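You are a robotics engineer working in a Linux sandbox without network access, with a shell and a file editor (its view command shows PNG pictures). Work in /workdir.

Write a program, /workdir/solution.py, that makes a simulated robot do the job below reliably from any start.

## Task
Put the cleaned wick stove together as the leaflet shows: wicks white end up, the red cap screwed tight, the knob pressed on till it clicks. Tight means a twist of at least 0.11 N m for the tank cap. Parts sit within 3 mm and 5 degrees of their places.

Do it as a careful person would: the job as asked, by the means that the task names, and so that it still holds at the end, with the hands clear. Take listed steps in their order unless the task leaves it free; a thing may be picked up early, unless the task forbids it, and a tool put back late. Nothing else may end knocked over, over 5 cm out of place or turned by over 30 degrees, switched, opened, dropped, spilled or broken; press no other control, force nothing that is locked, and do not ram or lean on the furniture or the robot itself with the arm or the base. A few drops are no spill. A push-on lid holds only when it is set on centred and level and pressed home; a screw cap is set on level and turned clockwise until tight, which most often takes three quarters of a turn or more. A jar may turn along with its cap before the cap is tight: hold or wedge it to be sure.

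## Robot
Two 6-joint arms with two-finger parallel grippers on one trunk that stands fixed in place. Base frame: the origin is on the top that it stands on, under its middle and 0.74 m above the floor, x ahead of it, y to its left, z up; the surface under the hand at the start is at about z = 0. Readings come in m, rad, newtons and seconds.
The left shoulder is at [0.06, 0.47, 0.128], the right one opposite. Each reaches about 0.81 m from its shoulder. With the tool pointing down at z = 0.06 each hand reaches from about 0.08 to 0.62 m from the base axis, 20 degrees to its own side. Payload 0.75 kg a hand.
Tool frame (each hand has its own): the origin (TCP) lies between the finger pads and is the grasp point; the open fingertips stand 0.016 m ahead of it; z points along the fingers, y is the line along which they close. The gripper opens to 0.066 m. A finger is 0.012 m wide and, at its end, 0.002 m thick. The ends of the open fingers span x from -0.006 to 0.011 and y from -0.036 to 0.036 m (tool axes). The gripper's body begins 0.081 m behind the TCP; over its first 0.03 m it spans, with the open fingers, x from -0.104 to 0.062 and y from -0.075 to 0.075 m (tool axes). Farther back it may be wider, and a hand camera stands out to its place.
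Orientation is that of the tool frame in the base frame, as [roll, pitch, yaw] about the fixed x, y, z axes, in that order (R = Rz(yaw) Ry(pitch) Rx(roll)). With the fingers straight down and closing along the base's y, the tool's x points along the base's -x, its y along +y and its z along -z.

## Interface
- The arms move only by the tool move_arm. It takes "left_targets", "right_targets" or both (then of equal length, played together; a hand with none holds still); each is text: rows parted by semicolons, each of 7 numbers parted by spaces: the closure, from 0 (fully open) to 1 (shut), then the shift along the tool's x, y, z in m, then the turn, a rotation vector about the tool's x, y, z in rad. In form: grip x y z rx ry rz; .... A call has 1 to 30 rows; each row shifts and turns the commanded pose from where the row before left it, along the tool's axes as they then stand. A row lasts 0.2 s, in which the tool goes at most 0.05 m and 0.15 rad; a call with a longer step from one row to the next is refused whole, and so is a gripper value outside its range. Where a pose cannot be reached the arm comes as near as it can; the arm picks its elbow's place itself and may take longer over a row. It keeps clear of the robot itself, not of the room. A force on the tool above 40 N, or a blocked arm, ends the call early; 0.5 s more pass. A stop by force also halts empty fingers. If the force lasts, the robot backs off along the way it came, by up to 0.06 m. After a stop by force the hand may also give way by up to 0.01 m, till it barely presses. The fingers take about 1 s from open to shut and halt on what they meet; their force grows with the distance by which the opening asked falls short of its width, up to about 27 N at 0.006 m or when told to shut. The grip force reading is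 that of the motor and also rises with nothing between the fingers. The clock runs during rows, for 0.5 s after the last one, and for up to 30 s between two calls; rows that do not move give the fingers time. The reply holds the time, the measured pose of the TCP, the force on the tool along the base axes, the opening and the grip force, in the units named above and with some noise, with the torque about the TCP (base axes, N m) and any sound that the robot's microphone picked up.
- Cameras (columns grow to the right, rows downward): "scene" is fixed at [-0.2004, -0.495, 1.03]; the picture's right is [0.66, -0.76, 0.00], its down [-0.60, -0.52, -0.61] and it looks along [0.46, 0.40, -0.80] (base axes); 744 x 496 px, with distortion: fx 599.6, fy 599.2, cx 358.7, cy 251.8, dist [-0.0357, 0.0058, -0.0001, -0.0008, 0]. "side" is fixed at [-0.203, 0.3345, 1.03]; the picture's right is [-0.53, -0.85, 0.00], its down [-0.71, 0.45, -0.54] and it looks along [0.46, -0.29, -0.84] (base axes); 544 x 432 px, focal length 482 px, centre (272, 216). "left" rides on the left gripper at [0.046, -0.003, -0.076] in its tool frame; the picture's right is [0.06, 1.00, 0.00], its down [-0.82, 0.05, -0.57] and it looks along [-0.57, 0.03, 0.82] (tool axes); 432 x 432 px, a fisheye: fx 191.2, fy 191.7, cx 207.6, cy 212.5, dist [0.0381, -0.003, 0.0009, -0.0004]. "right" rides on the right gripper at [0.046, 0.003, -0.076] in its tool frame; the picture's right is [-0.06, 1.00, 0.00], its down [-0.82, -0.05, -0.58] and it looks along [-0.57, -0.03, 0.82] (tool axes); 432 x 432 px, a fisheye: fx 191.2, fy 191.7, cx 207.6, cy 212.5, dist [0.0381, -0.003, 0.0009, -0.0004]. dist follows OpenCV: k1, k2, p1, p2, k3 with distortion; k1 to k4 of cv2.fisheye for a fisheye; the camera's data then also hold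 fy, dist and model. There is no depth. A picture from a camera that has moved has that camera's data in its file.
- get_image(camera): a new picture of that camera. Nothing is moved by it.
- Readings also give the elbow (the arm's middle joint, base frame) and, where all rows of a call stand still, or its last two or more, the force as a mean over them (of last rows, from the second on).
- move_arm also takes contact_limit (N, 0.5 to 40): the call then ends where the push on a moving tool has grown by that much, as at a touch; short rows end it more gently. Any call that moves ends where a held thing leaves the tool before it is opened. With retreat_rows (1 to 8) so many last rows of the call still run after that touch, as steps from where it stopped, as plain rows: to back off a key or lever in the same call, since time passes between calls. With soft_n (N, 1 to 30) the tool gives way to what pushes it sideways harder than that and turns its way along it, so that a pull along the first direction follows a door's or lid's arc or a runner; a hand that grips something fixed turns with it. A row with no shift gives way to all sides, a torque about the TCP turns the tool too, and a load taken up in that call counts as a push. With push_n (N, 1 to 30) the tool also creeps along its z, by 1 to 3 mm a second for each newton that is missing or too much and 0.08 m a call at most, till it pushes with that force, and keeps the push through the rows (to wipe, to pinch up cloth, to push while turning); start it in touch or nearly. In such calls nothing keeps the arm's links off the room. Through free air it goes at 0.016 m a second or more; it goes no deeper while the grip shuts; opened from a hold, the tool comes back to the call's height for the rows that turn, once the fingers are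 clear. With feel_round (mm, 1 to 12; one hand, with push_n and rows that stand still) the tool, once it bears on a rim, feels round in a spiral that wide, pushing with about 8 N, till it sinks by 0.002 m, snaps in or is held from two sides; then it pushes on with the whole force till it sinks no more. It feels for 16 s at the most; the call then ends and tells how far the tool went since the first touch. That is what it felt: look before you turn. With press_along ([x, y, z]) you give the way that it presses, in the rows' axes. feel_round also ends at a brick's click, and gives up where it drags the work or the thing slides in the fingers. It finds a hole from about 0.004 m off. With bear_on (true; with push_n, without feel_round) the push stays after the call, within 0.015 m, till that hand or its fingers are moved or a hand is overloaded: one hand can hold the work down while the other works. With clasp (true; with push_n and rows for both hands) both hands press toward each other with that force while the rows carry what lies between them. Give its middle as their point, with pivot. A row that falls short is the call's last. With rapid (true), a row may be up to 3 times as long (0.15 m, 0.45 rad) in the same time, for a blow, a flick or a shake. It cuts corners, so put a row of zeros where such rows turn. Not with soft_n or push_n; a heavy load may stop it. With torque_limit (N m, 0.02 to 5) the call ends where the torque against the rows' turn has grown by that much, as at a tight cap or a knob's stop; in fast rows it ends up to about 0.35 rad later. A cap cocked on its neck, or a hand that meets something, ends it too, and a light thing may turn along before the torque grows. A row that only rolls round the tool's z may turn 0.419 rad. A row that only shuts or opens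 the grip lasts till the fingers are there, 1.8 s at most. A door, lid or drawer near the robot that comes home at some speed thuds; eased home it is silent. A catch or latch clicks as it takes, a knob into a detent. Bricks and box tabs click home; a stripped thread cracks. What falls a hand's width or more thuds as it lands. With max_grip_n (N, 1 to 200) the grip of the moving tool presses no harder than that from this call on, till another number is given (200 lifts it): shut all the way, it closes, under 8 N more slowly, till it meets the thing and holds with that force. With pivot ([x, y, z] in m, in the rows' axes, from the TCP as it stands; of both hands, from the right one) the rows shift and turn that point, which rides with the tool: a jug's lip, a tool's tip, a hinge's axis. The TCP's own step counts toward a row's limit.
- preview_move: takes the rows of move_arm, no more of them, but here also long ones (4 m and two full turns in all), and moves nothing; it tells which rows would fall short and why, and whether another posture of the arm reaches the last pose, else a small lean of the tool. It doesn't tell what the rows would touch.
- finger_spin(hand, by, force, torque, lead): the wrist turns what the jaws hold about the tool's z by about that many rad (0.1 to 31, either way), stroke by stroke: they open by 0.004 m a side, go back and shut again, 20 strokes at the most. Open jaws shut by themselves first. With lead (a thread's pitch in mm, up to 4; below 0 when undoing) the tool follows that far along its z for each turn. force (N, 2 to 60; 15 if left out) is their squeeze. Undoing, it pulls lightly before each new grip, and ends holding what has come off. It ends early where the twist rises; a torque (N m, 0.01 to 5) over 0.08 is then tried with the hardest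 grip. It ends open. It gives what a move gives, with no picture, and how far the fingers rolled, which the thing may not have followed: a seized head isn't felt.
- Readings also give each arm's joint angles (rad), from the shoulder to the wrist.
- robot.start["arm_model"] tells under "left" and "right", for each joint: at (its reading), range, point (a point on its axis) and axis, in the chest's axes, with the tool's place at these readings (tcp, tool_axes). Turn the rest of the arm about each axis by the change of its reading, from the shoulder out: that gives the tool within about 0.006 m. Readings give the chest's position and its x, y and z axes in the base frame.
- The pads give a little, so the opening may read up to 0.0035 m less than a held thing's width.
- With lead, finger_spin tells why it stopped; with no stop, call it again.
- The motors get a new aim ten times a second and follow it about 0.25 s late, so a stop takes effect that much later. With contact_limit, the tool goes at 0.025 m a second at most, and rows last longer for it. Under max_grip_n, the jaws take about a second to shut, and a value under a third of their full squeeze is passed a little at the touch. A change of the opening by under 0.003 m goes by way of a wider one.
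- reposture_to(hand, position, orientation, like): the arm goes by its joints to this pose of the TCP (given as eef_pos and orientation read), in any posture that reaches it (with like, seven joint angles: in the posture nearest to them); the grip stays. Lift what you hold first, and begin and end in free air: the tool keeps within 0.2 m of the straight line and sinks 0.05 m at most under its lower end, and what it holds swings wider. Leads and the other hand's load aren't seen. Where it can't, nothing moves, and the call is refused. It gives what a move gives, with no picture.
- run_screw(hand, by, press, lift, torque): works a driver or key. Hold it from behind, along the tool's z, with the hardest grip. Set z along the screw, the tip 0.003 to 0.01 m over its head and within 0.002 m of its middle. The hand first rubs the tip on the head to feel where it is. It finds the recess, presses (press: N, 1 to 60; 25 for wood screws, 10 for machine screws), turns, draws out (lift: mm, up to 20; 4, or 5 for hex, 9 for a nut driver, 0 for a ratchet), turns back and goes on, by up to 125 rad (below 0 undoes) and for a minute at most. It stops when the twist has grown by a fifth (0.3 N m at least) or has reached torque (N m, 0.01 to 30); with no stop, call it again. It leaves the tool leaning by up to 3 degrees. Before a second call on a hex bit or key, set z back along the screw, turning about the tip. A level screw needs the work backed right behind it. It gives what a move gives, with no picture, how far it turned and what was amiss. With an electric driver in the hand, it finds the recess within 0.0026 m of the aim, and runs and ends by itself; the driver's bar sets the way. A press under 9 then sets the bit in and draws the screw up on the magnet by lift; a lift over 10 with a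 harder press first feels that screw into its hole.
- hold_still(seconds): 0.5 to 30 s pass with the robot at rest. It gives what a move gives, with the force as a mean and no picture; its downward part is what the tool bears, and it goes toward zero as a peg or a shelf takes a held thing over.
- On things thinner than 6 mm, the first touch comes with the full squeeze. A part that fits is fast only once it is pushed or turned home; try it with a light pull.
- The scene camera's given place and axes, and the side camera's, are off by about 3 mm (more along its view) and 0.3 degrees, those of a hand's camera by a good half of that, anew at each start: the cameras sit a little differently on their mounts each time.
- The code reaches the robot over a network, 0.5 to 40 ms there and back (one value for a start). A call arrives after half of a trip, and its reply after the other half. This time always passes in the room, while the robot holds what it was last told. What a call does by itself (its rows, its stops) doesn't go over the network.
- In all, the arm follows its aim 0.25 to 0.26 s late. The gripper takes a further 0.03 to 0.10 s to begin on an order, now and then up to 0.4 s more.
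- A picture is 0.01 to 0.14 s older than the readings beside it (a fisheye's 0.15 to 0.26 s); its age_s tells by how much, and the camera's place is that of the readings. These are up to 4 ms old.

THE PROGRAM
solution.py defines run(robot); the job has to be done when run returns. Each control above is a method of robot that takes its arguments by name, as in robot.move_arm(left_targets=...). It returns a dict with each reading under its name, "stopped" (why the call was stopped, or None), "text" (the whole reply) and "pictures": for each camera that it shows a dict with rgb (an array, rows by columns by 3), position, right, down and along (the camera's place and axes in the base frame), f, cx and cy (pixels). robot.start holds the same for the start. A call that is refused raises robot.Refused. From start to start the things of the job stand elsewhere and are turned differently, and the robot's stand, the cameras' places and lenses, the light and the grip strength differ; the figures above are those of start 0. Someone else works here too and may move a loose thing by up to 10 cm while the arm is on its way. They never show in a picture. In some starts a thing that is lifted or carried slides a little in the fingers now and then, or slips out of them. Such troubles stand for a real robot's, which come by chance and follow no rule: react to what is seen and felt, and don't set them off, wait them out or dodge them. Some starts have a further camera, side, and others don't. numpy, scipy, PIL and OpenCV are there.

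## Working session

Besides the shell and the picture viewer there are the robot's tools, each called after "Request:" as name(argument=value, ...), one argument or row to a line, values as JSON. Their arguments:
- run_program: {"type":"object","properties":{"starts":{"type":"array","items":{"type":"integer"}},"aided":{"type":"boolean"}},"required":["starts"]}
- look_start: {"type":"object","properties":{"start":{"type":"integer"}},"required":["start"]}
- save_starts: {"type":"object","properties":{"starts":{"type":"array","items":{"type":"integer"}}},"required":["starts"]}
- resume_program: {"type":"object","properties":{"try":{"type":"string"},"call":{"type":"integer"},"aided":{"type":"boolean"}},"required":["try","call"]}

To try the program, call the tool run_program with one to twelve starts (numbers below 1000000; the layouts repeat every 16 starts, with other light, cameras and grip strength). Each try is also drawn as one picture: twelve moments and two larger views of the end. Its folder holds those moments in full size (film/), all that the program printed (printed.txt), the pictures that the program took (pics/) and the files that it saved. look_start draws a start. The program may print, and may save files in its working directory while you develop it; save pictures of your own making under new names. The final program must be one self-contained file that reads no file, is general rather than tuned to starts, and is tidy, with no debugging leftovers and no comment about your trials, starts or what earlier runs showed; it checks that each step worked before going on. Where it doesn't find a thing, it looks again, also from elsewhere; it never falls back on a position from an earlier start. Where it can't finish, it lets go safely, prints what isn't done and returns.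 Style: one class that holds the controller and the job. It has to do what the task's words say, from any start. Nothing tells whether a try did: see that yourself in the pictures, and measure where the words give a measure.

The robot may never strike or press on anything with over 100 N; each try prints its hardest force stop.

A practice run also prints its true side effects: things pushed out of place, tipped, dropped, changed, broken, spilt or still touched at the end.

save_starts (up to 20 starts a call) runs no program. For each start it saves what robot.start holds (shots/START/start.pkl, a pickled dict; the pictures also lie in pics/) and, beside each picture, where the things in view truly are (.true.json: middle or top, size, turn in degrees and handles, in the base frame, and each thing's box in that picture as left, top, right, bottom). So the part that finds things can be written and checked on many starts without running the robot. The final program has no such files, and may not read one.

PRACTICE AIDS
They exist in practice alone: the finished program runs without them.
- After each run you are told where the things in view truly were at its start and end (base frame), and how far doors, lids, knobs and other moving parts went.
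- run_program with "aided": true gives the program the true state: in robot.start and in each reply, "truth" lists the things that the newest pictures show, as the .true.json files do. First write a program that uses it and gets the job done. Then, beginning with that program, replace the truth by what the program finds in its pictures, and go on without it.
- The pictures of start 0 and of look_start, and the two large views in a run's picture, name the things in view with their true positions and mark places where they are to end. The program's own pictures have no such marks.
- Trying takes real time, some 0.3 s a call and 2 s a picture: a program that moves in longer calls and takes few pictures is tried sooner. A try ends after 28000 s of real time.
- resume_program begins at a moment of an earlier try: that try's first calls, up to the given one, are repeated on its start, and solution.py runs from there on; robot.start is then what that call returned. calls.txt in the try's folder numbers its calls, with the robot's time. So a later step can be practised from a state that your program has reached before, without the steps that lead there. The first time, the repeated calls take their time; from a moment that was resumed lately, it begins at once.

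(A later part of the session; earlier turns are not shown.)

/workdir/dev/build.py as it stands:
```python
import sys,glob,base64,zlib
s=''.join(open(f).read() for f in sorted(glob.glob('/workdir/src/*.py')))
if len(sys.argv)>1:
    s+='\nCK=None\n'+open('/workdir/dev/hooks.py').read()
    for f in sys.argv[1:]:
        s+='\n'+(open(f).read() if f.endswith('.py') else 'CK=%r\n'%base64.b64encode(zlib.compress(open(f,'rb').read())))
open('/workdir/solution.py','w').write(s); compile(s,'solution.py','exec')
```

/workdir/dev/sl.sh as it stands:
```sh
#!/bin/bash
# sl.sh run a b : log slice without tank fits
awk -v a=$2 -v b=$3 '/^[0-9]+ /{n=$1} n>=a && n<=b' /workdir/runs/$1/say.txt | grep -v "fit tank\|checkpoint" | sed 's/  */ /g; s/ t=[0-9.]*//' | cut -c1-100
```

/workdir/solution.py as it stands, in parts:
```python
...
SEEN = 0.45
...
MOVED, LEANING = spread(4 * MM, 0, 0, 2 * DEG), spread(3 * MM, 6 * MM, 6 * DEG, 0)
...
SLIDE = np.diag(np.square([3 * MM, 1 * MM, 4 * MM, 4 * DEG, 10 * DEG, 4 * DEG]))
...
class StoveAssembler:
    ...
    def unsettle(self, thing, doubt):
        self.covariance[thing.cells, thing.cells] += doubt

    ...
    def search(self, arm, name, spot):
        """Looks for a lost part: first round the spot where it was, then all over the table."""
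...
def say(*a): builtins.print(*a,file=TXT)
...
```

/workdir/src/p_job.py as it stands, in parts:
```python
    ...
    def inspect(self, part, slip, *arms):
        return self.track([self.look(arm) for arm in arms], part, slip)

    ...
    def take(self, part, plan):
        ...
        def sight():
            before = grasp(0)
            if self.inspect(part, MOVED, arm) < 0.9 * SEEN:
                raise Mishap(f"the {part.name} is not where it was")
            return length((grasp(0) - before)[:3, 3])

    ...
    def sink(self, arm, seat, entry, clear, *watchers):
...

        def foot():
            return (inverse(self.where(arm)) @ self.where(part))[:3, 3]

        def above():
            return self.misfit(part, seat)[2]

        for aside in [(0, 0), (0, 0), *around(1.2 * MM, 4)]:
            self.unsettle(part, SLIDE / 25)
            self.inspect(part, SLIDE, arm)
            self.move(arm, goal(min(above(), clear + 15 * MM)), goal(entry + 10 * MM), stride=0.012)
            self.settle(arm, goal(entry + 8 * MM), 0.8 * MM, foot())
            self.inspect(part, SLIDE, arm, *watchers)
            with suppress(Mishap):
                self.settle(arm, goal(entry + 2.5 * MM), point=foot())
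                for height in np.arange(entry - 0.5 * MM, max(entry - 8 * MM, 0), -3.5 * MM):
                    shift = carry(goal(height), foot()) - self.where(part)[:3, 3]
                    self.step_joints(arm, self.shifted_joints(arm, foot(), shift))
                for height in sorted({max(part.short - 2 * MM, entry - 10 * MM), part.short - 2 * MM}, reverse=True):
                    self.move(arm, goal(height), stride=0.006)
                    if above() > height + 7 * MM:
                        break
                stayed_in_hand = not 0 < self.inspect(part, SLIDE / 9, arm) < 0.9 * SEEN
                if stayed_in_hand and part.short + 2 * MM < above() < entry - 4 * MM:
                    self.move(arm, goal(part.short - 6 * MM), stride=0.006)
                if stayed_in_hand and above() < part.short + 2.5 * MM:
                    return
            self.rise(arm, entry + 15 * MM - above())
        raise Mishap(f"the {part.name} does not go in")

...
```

```bash
cd /workdir && cp keep/final_029.py solution.py && python3 - <<'E'
import glob,re,collections,numpy as np
S=collections.defaultdict(list); H=collections.defaultdict(list)
for f in sorted(glob.glob('runs/0*/say.txt')):
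    r=f.split('/')[1]
    if int(r[:3])<22: continue
    L=open(f).read().split('\n'); prev=None
    for i,l in enumerate(L):
        m=re.search(r'inhand (\w+) w=\S+ s=(\S+)',l)
        if m:
            a=re.search(r' at \w+ \[(.*?)\]',L[i+1]); s=float(m.group(2))
            if a and float(a.group(1).split()[2])<12 and prev is not None and 'inhand' not in L[i-1]:
                S[m.group(1)].append((s,prev,float(a.group(1).split()[2]),r[9:]+':'+l.split()[0]))
            prev=s
for k,v in S.items():
    v.sort(); s=np.array([x[0] for x in v]); z=np.array([x[2] for x in v])
    print(k,len(v),'s',np.percentile(s,[0,2,10,50]).round(2),'z',np.percentile(z,[0,10,50,90,98,100]).round(1),v[:5])
    print('   ratio',sorted((round(x[0]/max(x[1],.01),2),x[3]) for x in v)[:5])
E
grep -c "NOTE again" runs/02[2468]*/say.txt runs/030*/say.txt | grep -v ":0"
```

```text
strainer 55 s [0.46 0.5  0.52 0.62] z [ 2.9  3.9  6.4  9.5 11.2 11.7] [(0.46, 0.5, 11.2, '5012:92'), (0.5, 0.48, 8.3, '70:108'), (0.5, 0.52, 7.9, '3018:90'), (0.5, 0.53, 4.7, '72:91'), (0.51, 0.51, 9.4, '103:90')]
   ratio [(0.92, '5012:92'), (0.94, '2016:83'), (0.94, '72:91'), (0.95, '74:87'), (0.96, '3018:90')]
knob 54 s [0.57 0.57 0.6  0.65] z [-2.4 -1.9 -0.8  1.1  2.4 10.1] [(0.57, 0.51, 0.0, '3021:136'), (0.57, 0.61, 2.4, '77:142'), (0.58, 0.52, -1.4, '4013:132'), (0.58, 0.53, -0.7, '3018:137'), (0.59, 0.54, -1.0, '1010:143')]
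   ratio [(0.93, '77:142'), (0.97, '4014:136'), (1.0, '4008:151'), (1.03, '1008:129'), (1.03, '3015:136')]
cap 54 s [0.63 0.63 0.66 0.7 ] z [-1.2 -0.7 -0.3  0.3  1.8  2.8] [(0.63, 0.63, -0.8, '4013:175'), (0.63, 0.63, -0.6, '3018:183'), (0.63, 0.67, -0.7, '3021:183'), (0.65, 0.65, -0.1, '2018:184'), (0.66, 0.66, -0.6, '1010:186')]
   ratio [(0.94, '3021:183'), (0.96, '103:172'), (0.96, '3023:174'), (0.96, '4006:183'), (0.96, '4011:185')]
ring 51 s [0.57 0.57 0.59 0.64] z [-1.2 -0.8  0.8  2.3  2.6  2.6] [(0.57, 0.48, 2.0, '66:324'), (0.57, 0.52, 0.8, '1011:321'), (0.57, 0.53, 2.6, '65:333'), (0.58, 0.51, -0.9, '4012:356'), (0.59, 0.56, 0.3, '2030:322')]
   ratio [(1.0, '3015:330'), (1.0, '79:324'), (1.02, '4009:328'), (1.03, '2027:336'), (1.05, '2030:322')]
wick 407 s [0.51 0.56 0.6  0.69] z [-1.5  0.1  2.9  6.1  8.6 10.6] [(0.51, 0.62, 7.8, '2017:691'), (0.52, 0.62, 2.6, '3021:610'), (0.54, 0.66, 4.8, '2030:692'), (0.54, 0.7, 3.3, '3015:601'), (0.55, 0.64, 5.4, '5012:559')]
   ratio [(0.75, '2019:601'), (0.76, '1008:503'), (0.77, '3015:601'), (0.79, '2027:525'), (0.79, '3015:503')]
inner 46 s [0.51 0.58 0.62 0.67] z [0.2 0.4 0.7 0.9 1.1 1.4] [(0.51, 0.55, 0.2, '66:735'), (0.59, 0.61, 0.7, '74:781'), (0.6, 0.6, 0.3, '4013:739'), (0.6, 0.62, 0.8, '65:728'), (0.62, 0.6, 0.6, '4005:752')]
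   ratio [(0.93, '3014:773'), (0.93, '66:735'), (0.97, '1009:760'), (0.97, '3009:755'), (0.97, '4009:758')]
spreader 43 s [0.49 0.49 0.54 0.59] z [-0.9 -0.7 -0.3  0.2  0.9  1.3] [(0.49, 0.5, -0.6, '66:793'), (0.49, 0.59, 0.1, '74:827'), (0.5, 0.57, -0.2, '4012:828'), (0.52, 0.57, -0.2, '4013:782'), (0.54, 0.6, -0.4, '2017:778')]
   ratio [(0.83, '74:827'), (0.88, '4012:828'), (0.89, '4004:800'), (0.89, '4015:782'), (0.9, '2017:778')]
middle 43 s [0.54 0.58 0.64 0.73] z [-0.4 -0.2  0.3  0.7  1.   1.2] [(0.54, 0.55, 0.8, '65:830'), (0.59, 0.59, 0.4, '66:838'), (0.62, 0.61, 0.2, '4013:825'), (0.64, 0.59, 0.7, '81:867'), (0.64, 0.63, 1.0, '74:876')]
   ratio [(0.98, '65:830'), (0.99, '77:845'), (1.0, '66:838'), (1.0, '93:824'), (1.01, '1009:843')]
outer 42 s [0.54 0.6  0.64 0.71] z [-0.7 -0.2  0.5  1.2  1.6  1.8] [(0.54, 0.54, 0.1, '66:883'), (0.61, 0.58, 0.5, '77:884'), (0.62, 0.57, 0.5, '4013:871'), (0.63, 0.6, 0.6, '74:918'), (0.64, 0.58, -0.3, '4006:881')]
   ratio [(0.97, '4009:890'), (1.0, '66:883'), (1.05, '1009:888'), (1.05, '74:918'), (1.05, '77:884')]
stand 43 s [0.4  0.41 0.43 0.5 ] z [-0.8 -0.5  0.4  1.1  1.9  2. ] [(0.4, 0.5, 0.9, '2028:954'), (0.41, 0.52, 1.1, '2028:975'), (0.42, 0.46, 2.0, '3018:932'), (0.43, 0.5, 0.0, '4008:933'), (0.43, 0.54, 0.3, '103:958')]
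   ratio [(0.79, '2028:975'), (0.8, '103:958'), (0.8, '2028:954'), (0.86, '1010:965'), (0.86, '4008:933')]
runs/022_start70/say.txt:1
runs/022_start74/say.txt:1
runs/022_start76/say.txt:4
runs/022_start81/say.txt:1
runs/024_start1011/say.txt:1
runs/024_start2018/say.txt:1
runs/024_start2019/say.txt:1
runs/024_start2028/say.txt:1
runs/028_start4004/say.txt:1
runs/028_start4012/say.txt:1
```

```bash
cd /workdir && cat src/c_vision.py | sed -n 60,202p
```

```text
        towards = eye[:2] - (x, y)
        if length(towards) > 1.05 * radius and top - foot > 5 * MM:
            for side in (-1, 1):
                dx, dy = polar(radius, np.arctan2(towards[1], towards[0]) + side * np.arccos(radius / length(towards)))
                lines.append(np.array([(x + dx, y + dy, foot), (x + dx, y + dy, top)]))
    points, tangents = [], []
    for x, y, z, radius, fillet in shape.rings:
        count = int(np.clip(2 * np.pi * radius * focal / length(eye - (x, y, z)) / 2.5, 8, 140))
        outward = np.c_[(*polar(1, np.arange(count) * 2 * np.pi / count), np.zeros(count))]
        ring, tangent = (x, y, z) + radius * outward, outward[:, [1, 0, 2]] * (-1, 1, 1)
        if fillet:
            # A rounded rim shows only where the line of sight grazes it.
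            normal = unit(np.cross(tangent, ring - eye))
            normal *= np.sign(normal[:, 2:] * fillet)
            grazed = (normal * outward).sum(1) > 0
            ring, tangent = (ring + abs(fillet) * (normal - outward) - fillet * UP)[grazed], tangent[grazed]
        points.append(ring)
        tangents.append(tangent)
    for start, end in lines:
        count = int(np.clip(focal * length(unit(start - eye) - unit(end - eye)) / 2.5, 1, 40))
        points.append(start + np.outer((np.arange(count) + 0.5) / count, end - start))
        tangents.append(np.tile(unit(end - start), (count, 1)))
    return np.vstack(points), np.vstack(tangents)


def hidden(points, eye, shape, frame, margin):
    """Which points lie behind the shape's round bodies, each grown by `margin`."""
    back = inverse(frame)
    start = carry(back, points)[:, None]
    way = carry(back, eye) - start
    x, y, foot, top, radius, bore = shape.bodies.T
    dx, dy, rise = start[..., 0] - x, start[..., 1] - y, way[..., 2] + 1e-9
    ends = np.array([foot - margin - start[..., 2], top + margin - start[..., 2]]) / rise
    speed = way[..., 0] ** 2 + way[..., 1] ** 2 + 1e-12
    nearest = -(dx * way[..., 0] + dy * way[..., 1]) / speed
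    miss = dx * dx + dy * dy - nearest ** 2 * speed
    outer = np.sqrt(np.maximum((radius + margin) ** 2 - miss, 0) / speed)
    inner = np.sqrt(np.maximum(np.where(bore > 0, bore - margin, 0) ** 2 - miss, 0) / speed)
    enter = np.maximum(np.maximum(ends.min(0), nearest - outer), 0)
    leave = np.minimum(np.minimum(ends.max(0), nearest + outer), 1)
    return ((enter < leave) & ((enter < nearest - inner) | (leave > nearest + inner))).any(1)


def visible(view, points, shape, frame, others):
    """Which points of a shape are hidden neither by itself, nor by the others, nor by a hand."""
    eye = view.pose[:3, 3]
    seen = in_sight(view, project(view, points)) & ~hidden(points, eye, shape, frame, -0.15 * MM)
    seen &= (points[:, 2] > shape.sunk) | (lean_of(frame) > 20 * DEG)
    for other, other_frame in others:
        seen &= ~hidden(points, eye, other, other_frame, 0.6 * MM)
    return seen


def edge_probes(view, shape, frame, others, reach):
    """Searches across the shape's expected outline for edges, `reach` pixels to either side."""
    points, tangents = outline(shape, carry(inverse(frame), view.pose[:3, 3]), view.focal[0])
    points, tangents = carry(frame, points), tangents @ frame[:3, :3].T
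    seen = visible(view, points, shape, frame, others)
    if seen.sum() < 12:
        return None
    points, tangents = points[seen], tangents[seen]
    pixels = project(view, points)
    flow = (project(view, points[:, None] + 1e-5 * np.eye(3)) - pixels[:, None]) / 1e-5
    along = unit(np.einsum("nk,nkp->np", tangents, flow))
    normal = along[:, ::-1] * (1, -1)
    shift = np.einsum("nkp,np->nk", flow, normal)
    steps = np.arange(-reach - 1, reach + 1.1, 0.5)
    grid = pixels[:, None] + steps[:, None] * normal[:, None]
    colours = sum(sample(view.rgb, grid + k * along[:, None], cv2.INTER_CUBIC) for k in (-1, 0, 1)) / 3
    slope = length(colours[:, 2:] - colours[:, :-2])
    before, here, after = slope[:, :-2], slope[:, 1:-1], slope[:, 2:]
    peak = (here > before) & (here >= after) & in_sight(view, grid[:, 2:-2])
    contrast = np.maximum(here - 1.5 - 1.5 * view.grain, 0)
    return SimpleNamespace(
        pixels=pixels,
        slopes=np.c_[shift, np.cross(points - frame[:3, 3], shift)],
        offsets=steps[2:-2] + peak * 0.25 * (after - before) / np.maximum(2 * here - before - after, 1e-6),
        strength=peak * contrast / (contrast + 4))


def best_twist(probes, covariance, reach):
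    """The twist within the given spread that lays most of the outline on edges."""
    random = np.random.default_rng(0)
    root = np.linalg.cholesky(covariance)
    slopes = (probes.slopes @ root).astype(np.float32)
    gains, axes = np.linalg.eigh(slopes.T @ slopes / len(slopes))
    gains = np.sqrt(np.maximum(gains, 1e-9))
    thin = slice(None, None, len(slopes) // 400 + 1)
    slopes, strength = slopes[thin], np.pad(probes.strength[thin], ((0, 0), (8, 8)))
    rows = np.arange(len(slopes))
    guesses = np.vstack([np.zeros(6), 1.2 * random.standard_normal((1500, 6))])
    for width, keep in ((1.6, 40), (1.1, 20), (0.8, 8), (0.6, 1)):
        bell = np.exp(-0.5 * (np.arange(-7, 8) / 2 / width) ** 2)
        field = np.max([weight * np.roll(strength, k - 7, 1) for k, weight in enumerate(bell)], 0)
        cells = np.clip(2 * (guesses @ slopes.T + reach) + 8.5, 0, field.shape[1] - 1).astype(int)
        score = field[rows, cells].mean(1) - 0.002 * (guesses ** 2).sum(1)
        best = guesses[np.argsort(-score)[:keep]]
        scatter = random.standard_normal((800, 6)) * np.minimum(0.4 * width / gains, 0.6) @ axes.T
        guesses = np.vstack([best, np.repeat(best, 800 // keep, 0) + scatter])
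    return root @ best[0]


def fit_shape(views, shape, guess, covariance, others=(), start=None):
    """Fits a shape's outline to some views at once. Gives its pose, what the views alone tell of it
    (information) and the share of the outline that lies on edges (support); None if it is hidden."""
    def probed(frame, reach):
        found = [vars(one) for one in (edge_probes(view, shape, frame, others, reach) for view in views) if one]
        if not found:
            return None
        return SimpleNamespace(**{key: np.concatenate([one[key] for one in found]) for key in found[0]})

    probes = probed(guess, 1)
    if probes is None:
        return None
    if start is None:
        play = np.sqrt(np.einsum("ni,ij,nj->n", probes.slopes, covariance, probes.slopes))
        reach = int(np.clip(3 * np.percentile(play, 90) + 2, 4, 40))
        start = nudged(guess, best_twist(probed(guess, reach), covariance, reach))
    frame, prior = start, np.linalg.inv(covariance)
    for width in (1.2, 0.8, 0.7):
        probes = probed(frame, 4)
        if probes is None:
            return None
        rows, step, strayed = np.arange(len(probes.slopes)), np.zeros(6), twist_between(guess, frame)
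        for _ in range(6):
            gaps = probes.offsets - (probes.slopes @ step)[:, None]
            pull = probes.strength * np.exp(-0.5 * (gaps / width) ** 2)
            chosen = pull.argmax(1)
            weight = pull[rows, chosen]
            weighted = probes.slopes.T * weight / (0.5 + weight.sum() / 100)
            information = weighted @ probes.slopes
            step = np.linalg.solve(information + prior, weighted @ probes.offsets[rows, chosen] - prior @ strayed)
        frame = nudged(frame, step)
    return SimpleNamespace(pose=frame, information=information, support=weight.mean())


def blot(view, points):
    """Masks what a convex body before the camera hides."""
    if (points.mean(0) - view.pose[:3, 3]) @ view.pose[:3, 2] < 0:
        return
    hull = cv2.convexHull(np.round(project(view, points)).astype(np.int32))
    cv2.fillConvexPoly(view.clear, hull, 0)
    cv2.polylines(view.clear, [hull], True, 0, 3)
```

```bash
cd /workdir && python3 - <<'E'
import glob,re,collections,numpy as np
T=collections.defaultdict(list); S=collections.defaultdict(list); K=[]
for f in sorted(glob.glob('runs/0*/say.txt')):
    r=f.split('/')[1]
    if int(r[:3])<22 or int(r[:3])==25: continue
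    L=open(f).read().split('\n'); cur=None; ph=None; grp=[]
    for i,l in enumerate(L):
        m=re.match(r'(\d+) ===== (\w+)',l)
        if m: cur=m.group(2); ph='take'; n=m.group(1)
        m=re.match(r'\s+fit (\w+) s=(\S+)',l)
        if m and m.group(1)==cur: grp.append(float(m.group(2))); continue
        if 'inhand' in l: ph='hand'
        if grp:
            last=max(grp); grp=[]
            if ph=='take' and 'MISHAP' not in l: T[cur].append((last,r[9:]+':'+n))
        if ' SEATED' in l: S[cur].append((last,r[9:]+':'+n))
for nm,D in (('take',T),('seat',S)):
    for k,v in D.items():
        v.sort(); print(nm,k,len(v),np.percentile([x[0] for x in v],[10,50]).round(2),v[:4])
E
grep -h "NOTE doubt" runs/02[2468]*/say.txt runs/030*/say.txt | wc -l; grep -A40 "NOTE doubt" runs/02[2468]*/say.txt | grep -A1 "NOTE doubt" | grep SEATED | cut -c1-70; bash dev/sl.sh 022_start76 0 2000 | grep -B4 "NOTE again" | grep -v "look\|fit"
```

```text
take strainer 85 [0.66 0.77] [(0.51, '103:51'), (0.6, '1010:51'), (0.61, '103:51'), (0.61, '2023:51')]
take knob 84 [0.5  0.58] [(0.44, '103:96'), (0.47, '2028:95'), (0.48, '1010:101'), (0.48, '2017:95')]
take cap 86 [0.6  0.66] [(0.54, '76:208'), (0.57, '81:159'), (0.58, '103:137'), (0.58, '4013:139')]
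take ring 86 [0.55 0.64] [(0.48, '74:292'), (0.5, '66:283'), (0.51, '65:291'), (0.52, '4013:282')]
take wick 686 [0.59 0.69] [(0.42, '2018:592'), (0.43, '5012:610'), (0.44, '5012:610'), (0.45, '103:609')]
take inner 84 [0.69 0.78] [(0.55, '66:700'), (0.64, '74:746'), (0.66, '4012:746'), (0.66, '4013:702')]
take spreader 90 [0.48 0.57] [(0.42, '1009:766'), (0.42, '4006:760'), (0.46, '2027:749'), (0.46, '76:833')]
take middle 86 [0.62 0.71] [(0.54, '66:799'), (0.56, '74:833'), (0.57, '4013:788'), (0.59, '3018:806')]
take outer 84 [0.62 0.69] [(0.52, '66:844'), (0.56, '66:844'), (0.57, '76:949'), (0.58, '4013:831')]
take stand 99 [0.46 0.54] [(0.42, '103:916'), (0.43, '2028:905'), (0.44, '1010:911'), (0.44, '76:994')]
seat strainer 42 [0.54 0.6 ] [(0.48, '103:51'), (0.5, '2018:51'), (0.51, '66:51'), (0.52, '5012:51')]
seat knob 42 [0.57 0.61] [(0.54, '4013:94'), (0.55, '66:96'), (0.56, '4006:93'), (0.57, '103:96')]
seat cap 42 [0.67 0.71] [(0.65, '4013:139'), (0.66, '2017:148'), (0.66, '4005:139'), (0.67, '3018:144')]
seat ring 42 [0.55 0.59] [(0.53, '3018:292'), (0.53, '4005:289'), (0.53, '66:283'), (0.55, '103:285')]
seat wick 336 [0.63 0.7 ] [(0.48, '3018:571'), (0.54, '3018:618'), (0.56, '3018:435'), (0.57, '1011:327')]
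seat inner 42 [0.59 0.64] [(0.5, '66:700'), (0.58, '65:694'), (0.59, '4005:715'), (0.59, '74:746')]
seat spreader 42 [0.58 0.61] [(0.51, '66:756'), (0.55, '74:787'), (0.56, '4013:745'), (0.58, '2030:754')]
seat middle 42 [0.67 0.7 ] [(0.63, '4013:788'), (0.63, '65:795'), (0.65, '3018:806'), (0.65, '66:799')]
seat outer 42 [0.68 0.74] [(0.61, '66:844'), (0.64, '4013:831'), (0.65, '74:882'), (0.67, '77:851')]
seat stand 42 [0.53 0.58] [(0.5, '66:889'), (0.52, '3018:891'), (0.52, '81:938'), (0.53, '4008:890')]
0
88 inhand strainer w=24.0 s=0.88 [0.2 -0.1 -0.7] [-0.1 -0.6 0.1]
88 at strainer [0.3 -1.4 12.3] [-0.5 0.0 0.1] F [-1.1 5.9 2.9]
88 NOTE again
--
112 inhand strainer w=24.0 s=0.84 [0.3 -0.2 -1.4] [-0.1 -1.1 0.1]
112 at strainer [0.7 -0.9 11.0] [-0.6 0.0 0.2] F [-1.2 0.6 11.1]
113 at strainer [1.0 -1.2 10.9] [-0.8 -0.5 0.3] F [-2.0 6.0 8.8]
113 NOTE again
--
135 inhand strainer w=24.0 s=0.88 [0.2 -0.2 -2.7] [0.2 -1.9 0.2]
135 at strainer [0.6 -0.9 11.7] [-0.4 -0.5 0.2] F [-1.4 2.4 10.6]
136 at strainer [1.1 -1.6 11.7] [-0.6 -0.5 0.2] F [-1.8 5.6 10.4]
136 NOTE again
--
580 inhand wick w=9.9 s=0.62 [1.6 -0.5 0.8] [-0.4 0.7 0.2]
580 at wick [0.4 -1.2 36.7] [-0.9 -0.4 0.2] F [2.4 -5.5 4.4]
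580 NOTE again
```

```bash
cd /workdir && python3 - <<'E'
import glob,re
for f in sorted(glob.glob('runs/0*/say.txt')):
    r=f.split('/')[1]
    if int(r[:3])<17: continue
    L=open(f).read().split('\n')
    for i,l in enumerate(L):
        if '=====' in l: at=l[l.index('['):]
        if 'is not where' in l:
            s=[x.split()[2] for x in L[i-2:i] if 'fit' in x]
            nx=next((x for x in L[i:] if ' found ' in x),'')
            print(r,l.split()[3],s,at,re.findall(r'\[[-\d., ]+\]',nx)[:1])
E
```

```text
018_start36 wick ['s=0.40', 's=0.40'] [264.1 363.2 1.9] ['[262.1, 369.5, 2.0]']
018_start37 spreader ['s=0.12', 's=0.10'] [125.6 -206.5 1.9] ['[143.2, -138.1, 1.4]']
018_start40 knob ['s=0.08', 's=0.10'] [210.9 166.2 1.9] ['[210.4, 111.9, 2.0]']
020_start49 spreader ['s=0.11', 's=0.11'] [195.0 -305.8 1.7] ['[195.0, -374.1, 2.1]']
020_start60 strainer ['s=0.04', 's=0.05'] [26.5 317.8 1.8] ['[5.7, 400.7, 1.9]']
020_start61 wick ['s=0.23', 's=0.25'] [261.8 364.7 2.0] ['[268.5, 331.6, 2.0]']
020_start61 wick ['s=0.26', 's=0.23'] [259.4 330.9 1.9] ['[269.7, 328.0, 2.0]']
020_start61 wick ['s=0.21', 's=0.21'] [269.7 328.0 2.0] ['[270.0, 327.3, 2.0]']
020_start61 wick ['s=0.25', 's=0.36'] [270.0 327.3 2.0] ['[270.9, 327.6, 1.9]']
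020_start61 wick ['s=0.30', 's=0.28'] [270.9 327.6 1.9] ['[260.5, 330.2, 1.9]']
020_start61 wick ['s=0.32', 's=0.29'] [260.5 330.2 1.9] ['[269.4, 327.8, 2.0]']
020_start63 strainer ['s=0.02', 's=0.03'] [78.3 115.0 1.9] ['[-8.2, 114.3, 1.9]']
022_start65 spreader ['s=0.08', 's=0.09'] [195.3 -306.2 2.1] ['[247.5, -372.2, 2.2]']
022_start66 spreader ['s=0.16', 's=0.16'] [122.7 -147.4 1.4] ['[108.3, -61.5, 1.4]']
022_start81 strainer ['s=0.09', 's=0.09'] [222.2 457.6 1.8] ['[182.4, 494.5, 1.9]']
024_start1011 inner ['s=0.15', 's=0.09'] [307.2 -334.0 3.7] ['[307.8, -389.8, 4.0]']
024_start2019 inner ['s=0.15', 's=0.15'] [307.8 -333.6 4.0] ['[232.3, -367.4, 3.2]']
024_start2030 spreader ['s=0.04', 's=0.05'] [96.3 -195.5 1.8] ['[46.4, -138.6, 1.8]']
028_start4006 inner ['s=0.07', 's=0.06'] [116.1 -80.8 2.4] ['[150.8 -25.1 2.6 0.0]']
028_start4008 knob ['s=0.08', 's=0.08'] [210.6 166.7 2.0] ['[228.9 191.5 1.9 0.0]']
```

```bash
cd /workdir && python3 - <<'E'
p='src/p_job.py'; s=open(p).read()
a="""            self.unsettle(part, SLIDE / 25)
            self.inspect(part, SLIDE, arm)
"""
b="""            self.unsettle(part, SLIDE / 25)
            least_support = np.clip(0.7 * self.inspect(part, SLIDE, arm), 0.75 * SEEN, 0.9 * SEEN)
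"""
assert a in s; s=s.replace(a,b)
a="self.inspect(part, SLIDE / 9, arm) < 0.9 * SEEN"; assert a in s
s=s.replace(a,"self.inspect(part, SLIDE / 9, arm) < least_support")
a="self.inspect(part, MOVED, arm) < 0.9 * SEEN"; assert a in s
s=s.replace(a,"self.inspect(part, MOVED, arm) < 0.85 * SEEN")
open(p,'w').write(s)
E
python3 dev/build.py && cp solution.py keep/final_031.py && cp -r src keep/src_031 && awk 'length>120' solution.py | wc -l; diff keep/final_029.py solution.py
```

```text
0
1318c1318
<             if self.inspect(part, MOVED, arm) < 0.9 * SEEN:
---
>             if self.inspect(part, MOVED, arm) < 0.85 * SEEN:
1362c1362
<             self.inspect(part, SLIDE, arm)
---
>             least_support = np.clip(0.7 * self.inspect(part, SLIDE, arm), 0.75 * SEEN, 0.9 * SEEN)
1375c1375
<                 stayed_in_hand = not 0 < self.inspect(part, SLIDE / 9, arm) < 0.9 * SEEN
---
>                 stayed_in_hand = not 0 < self.inspect(part, SLIDE / 9, arm) < least_support
```

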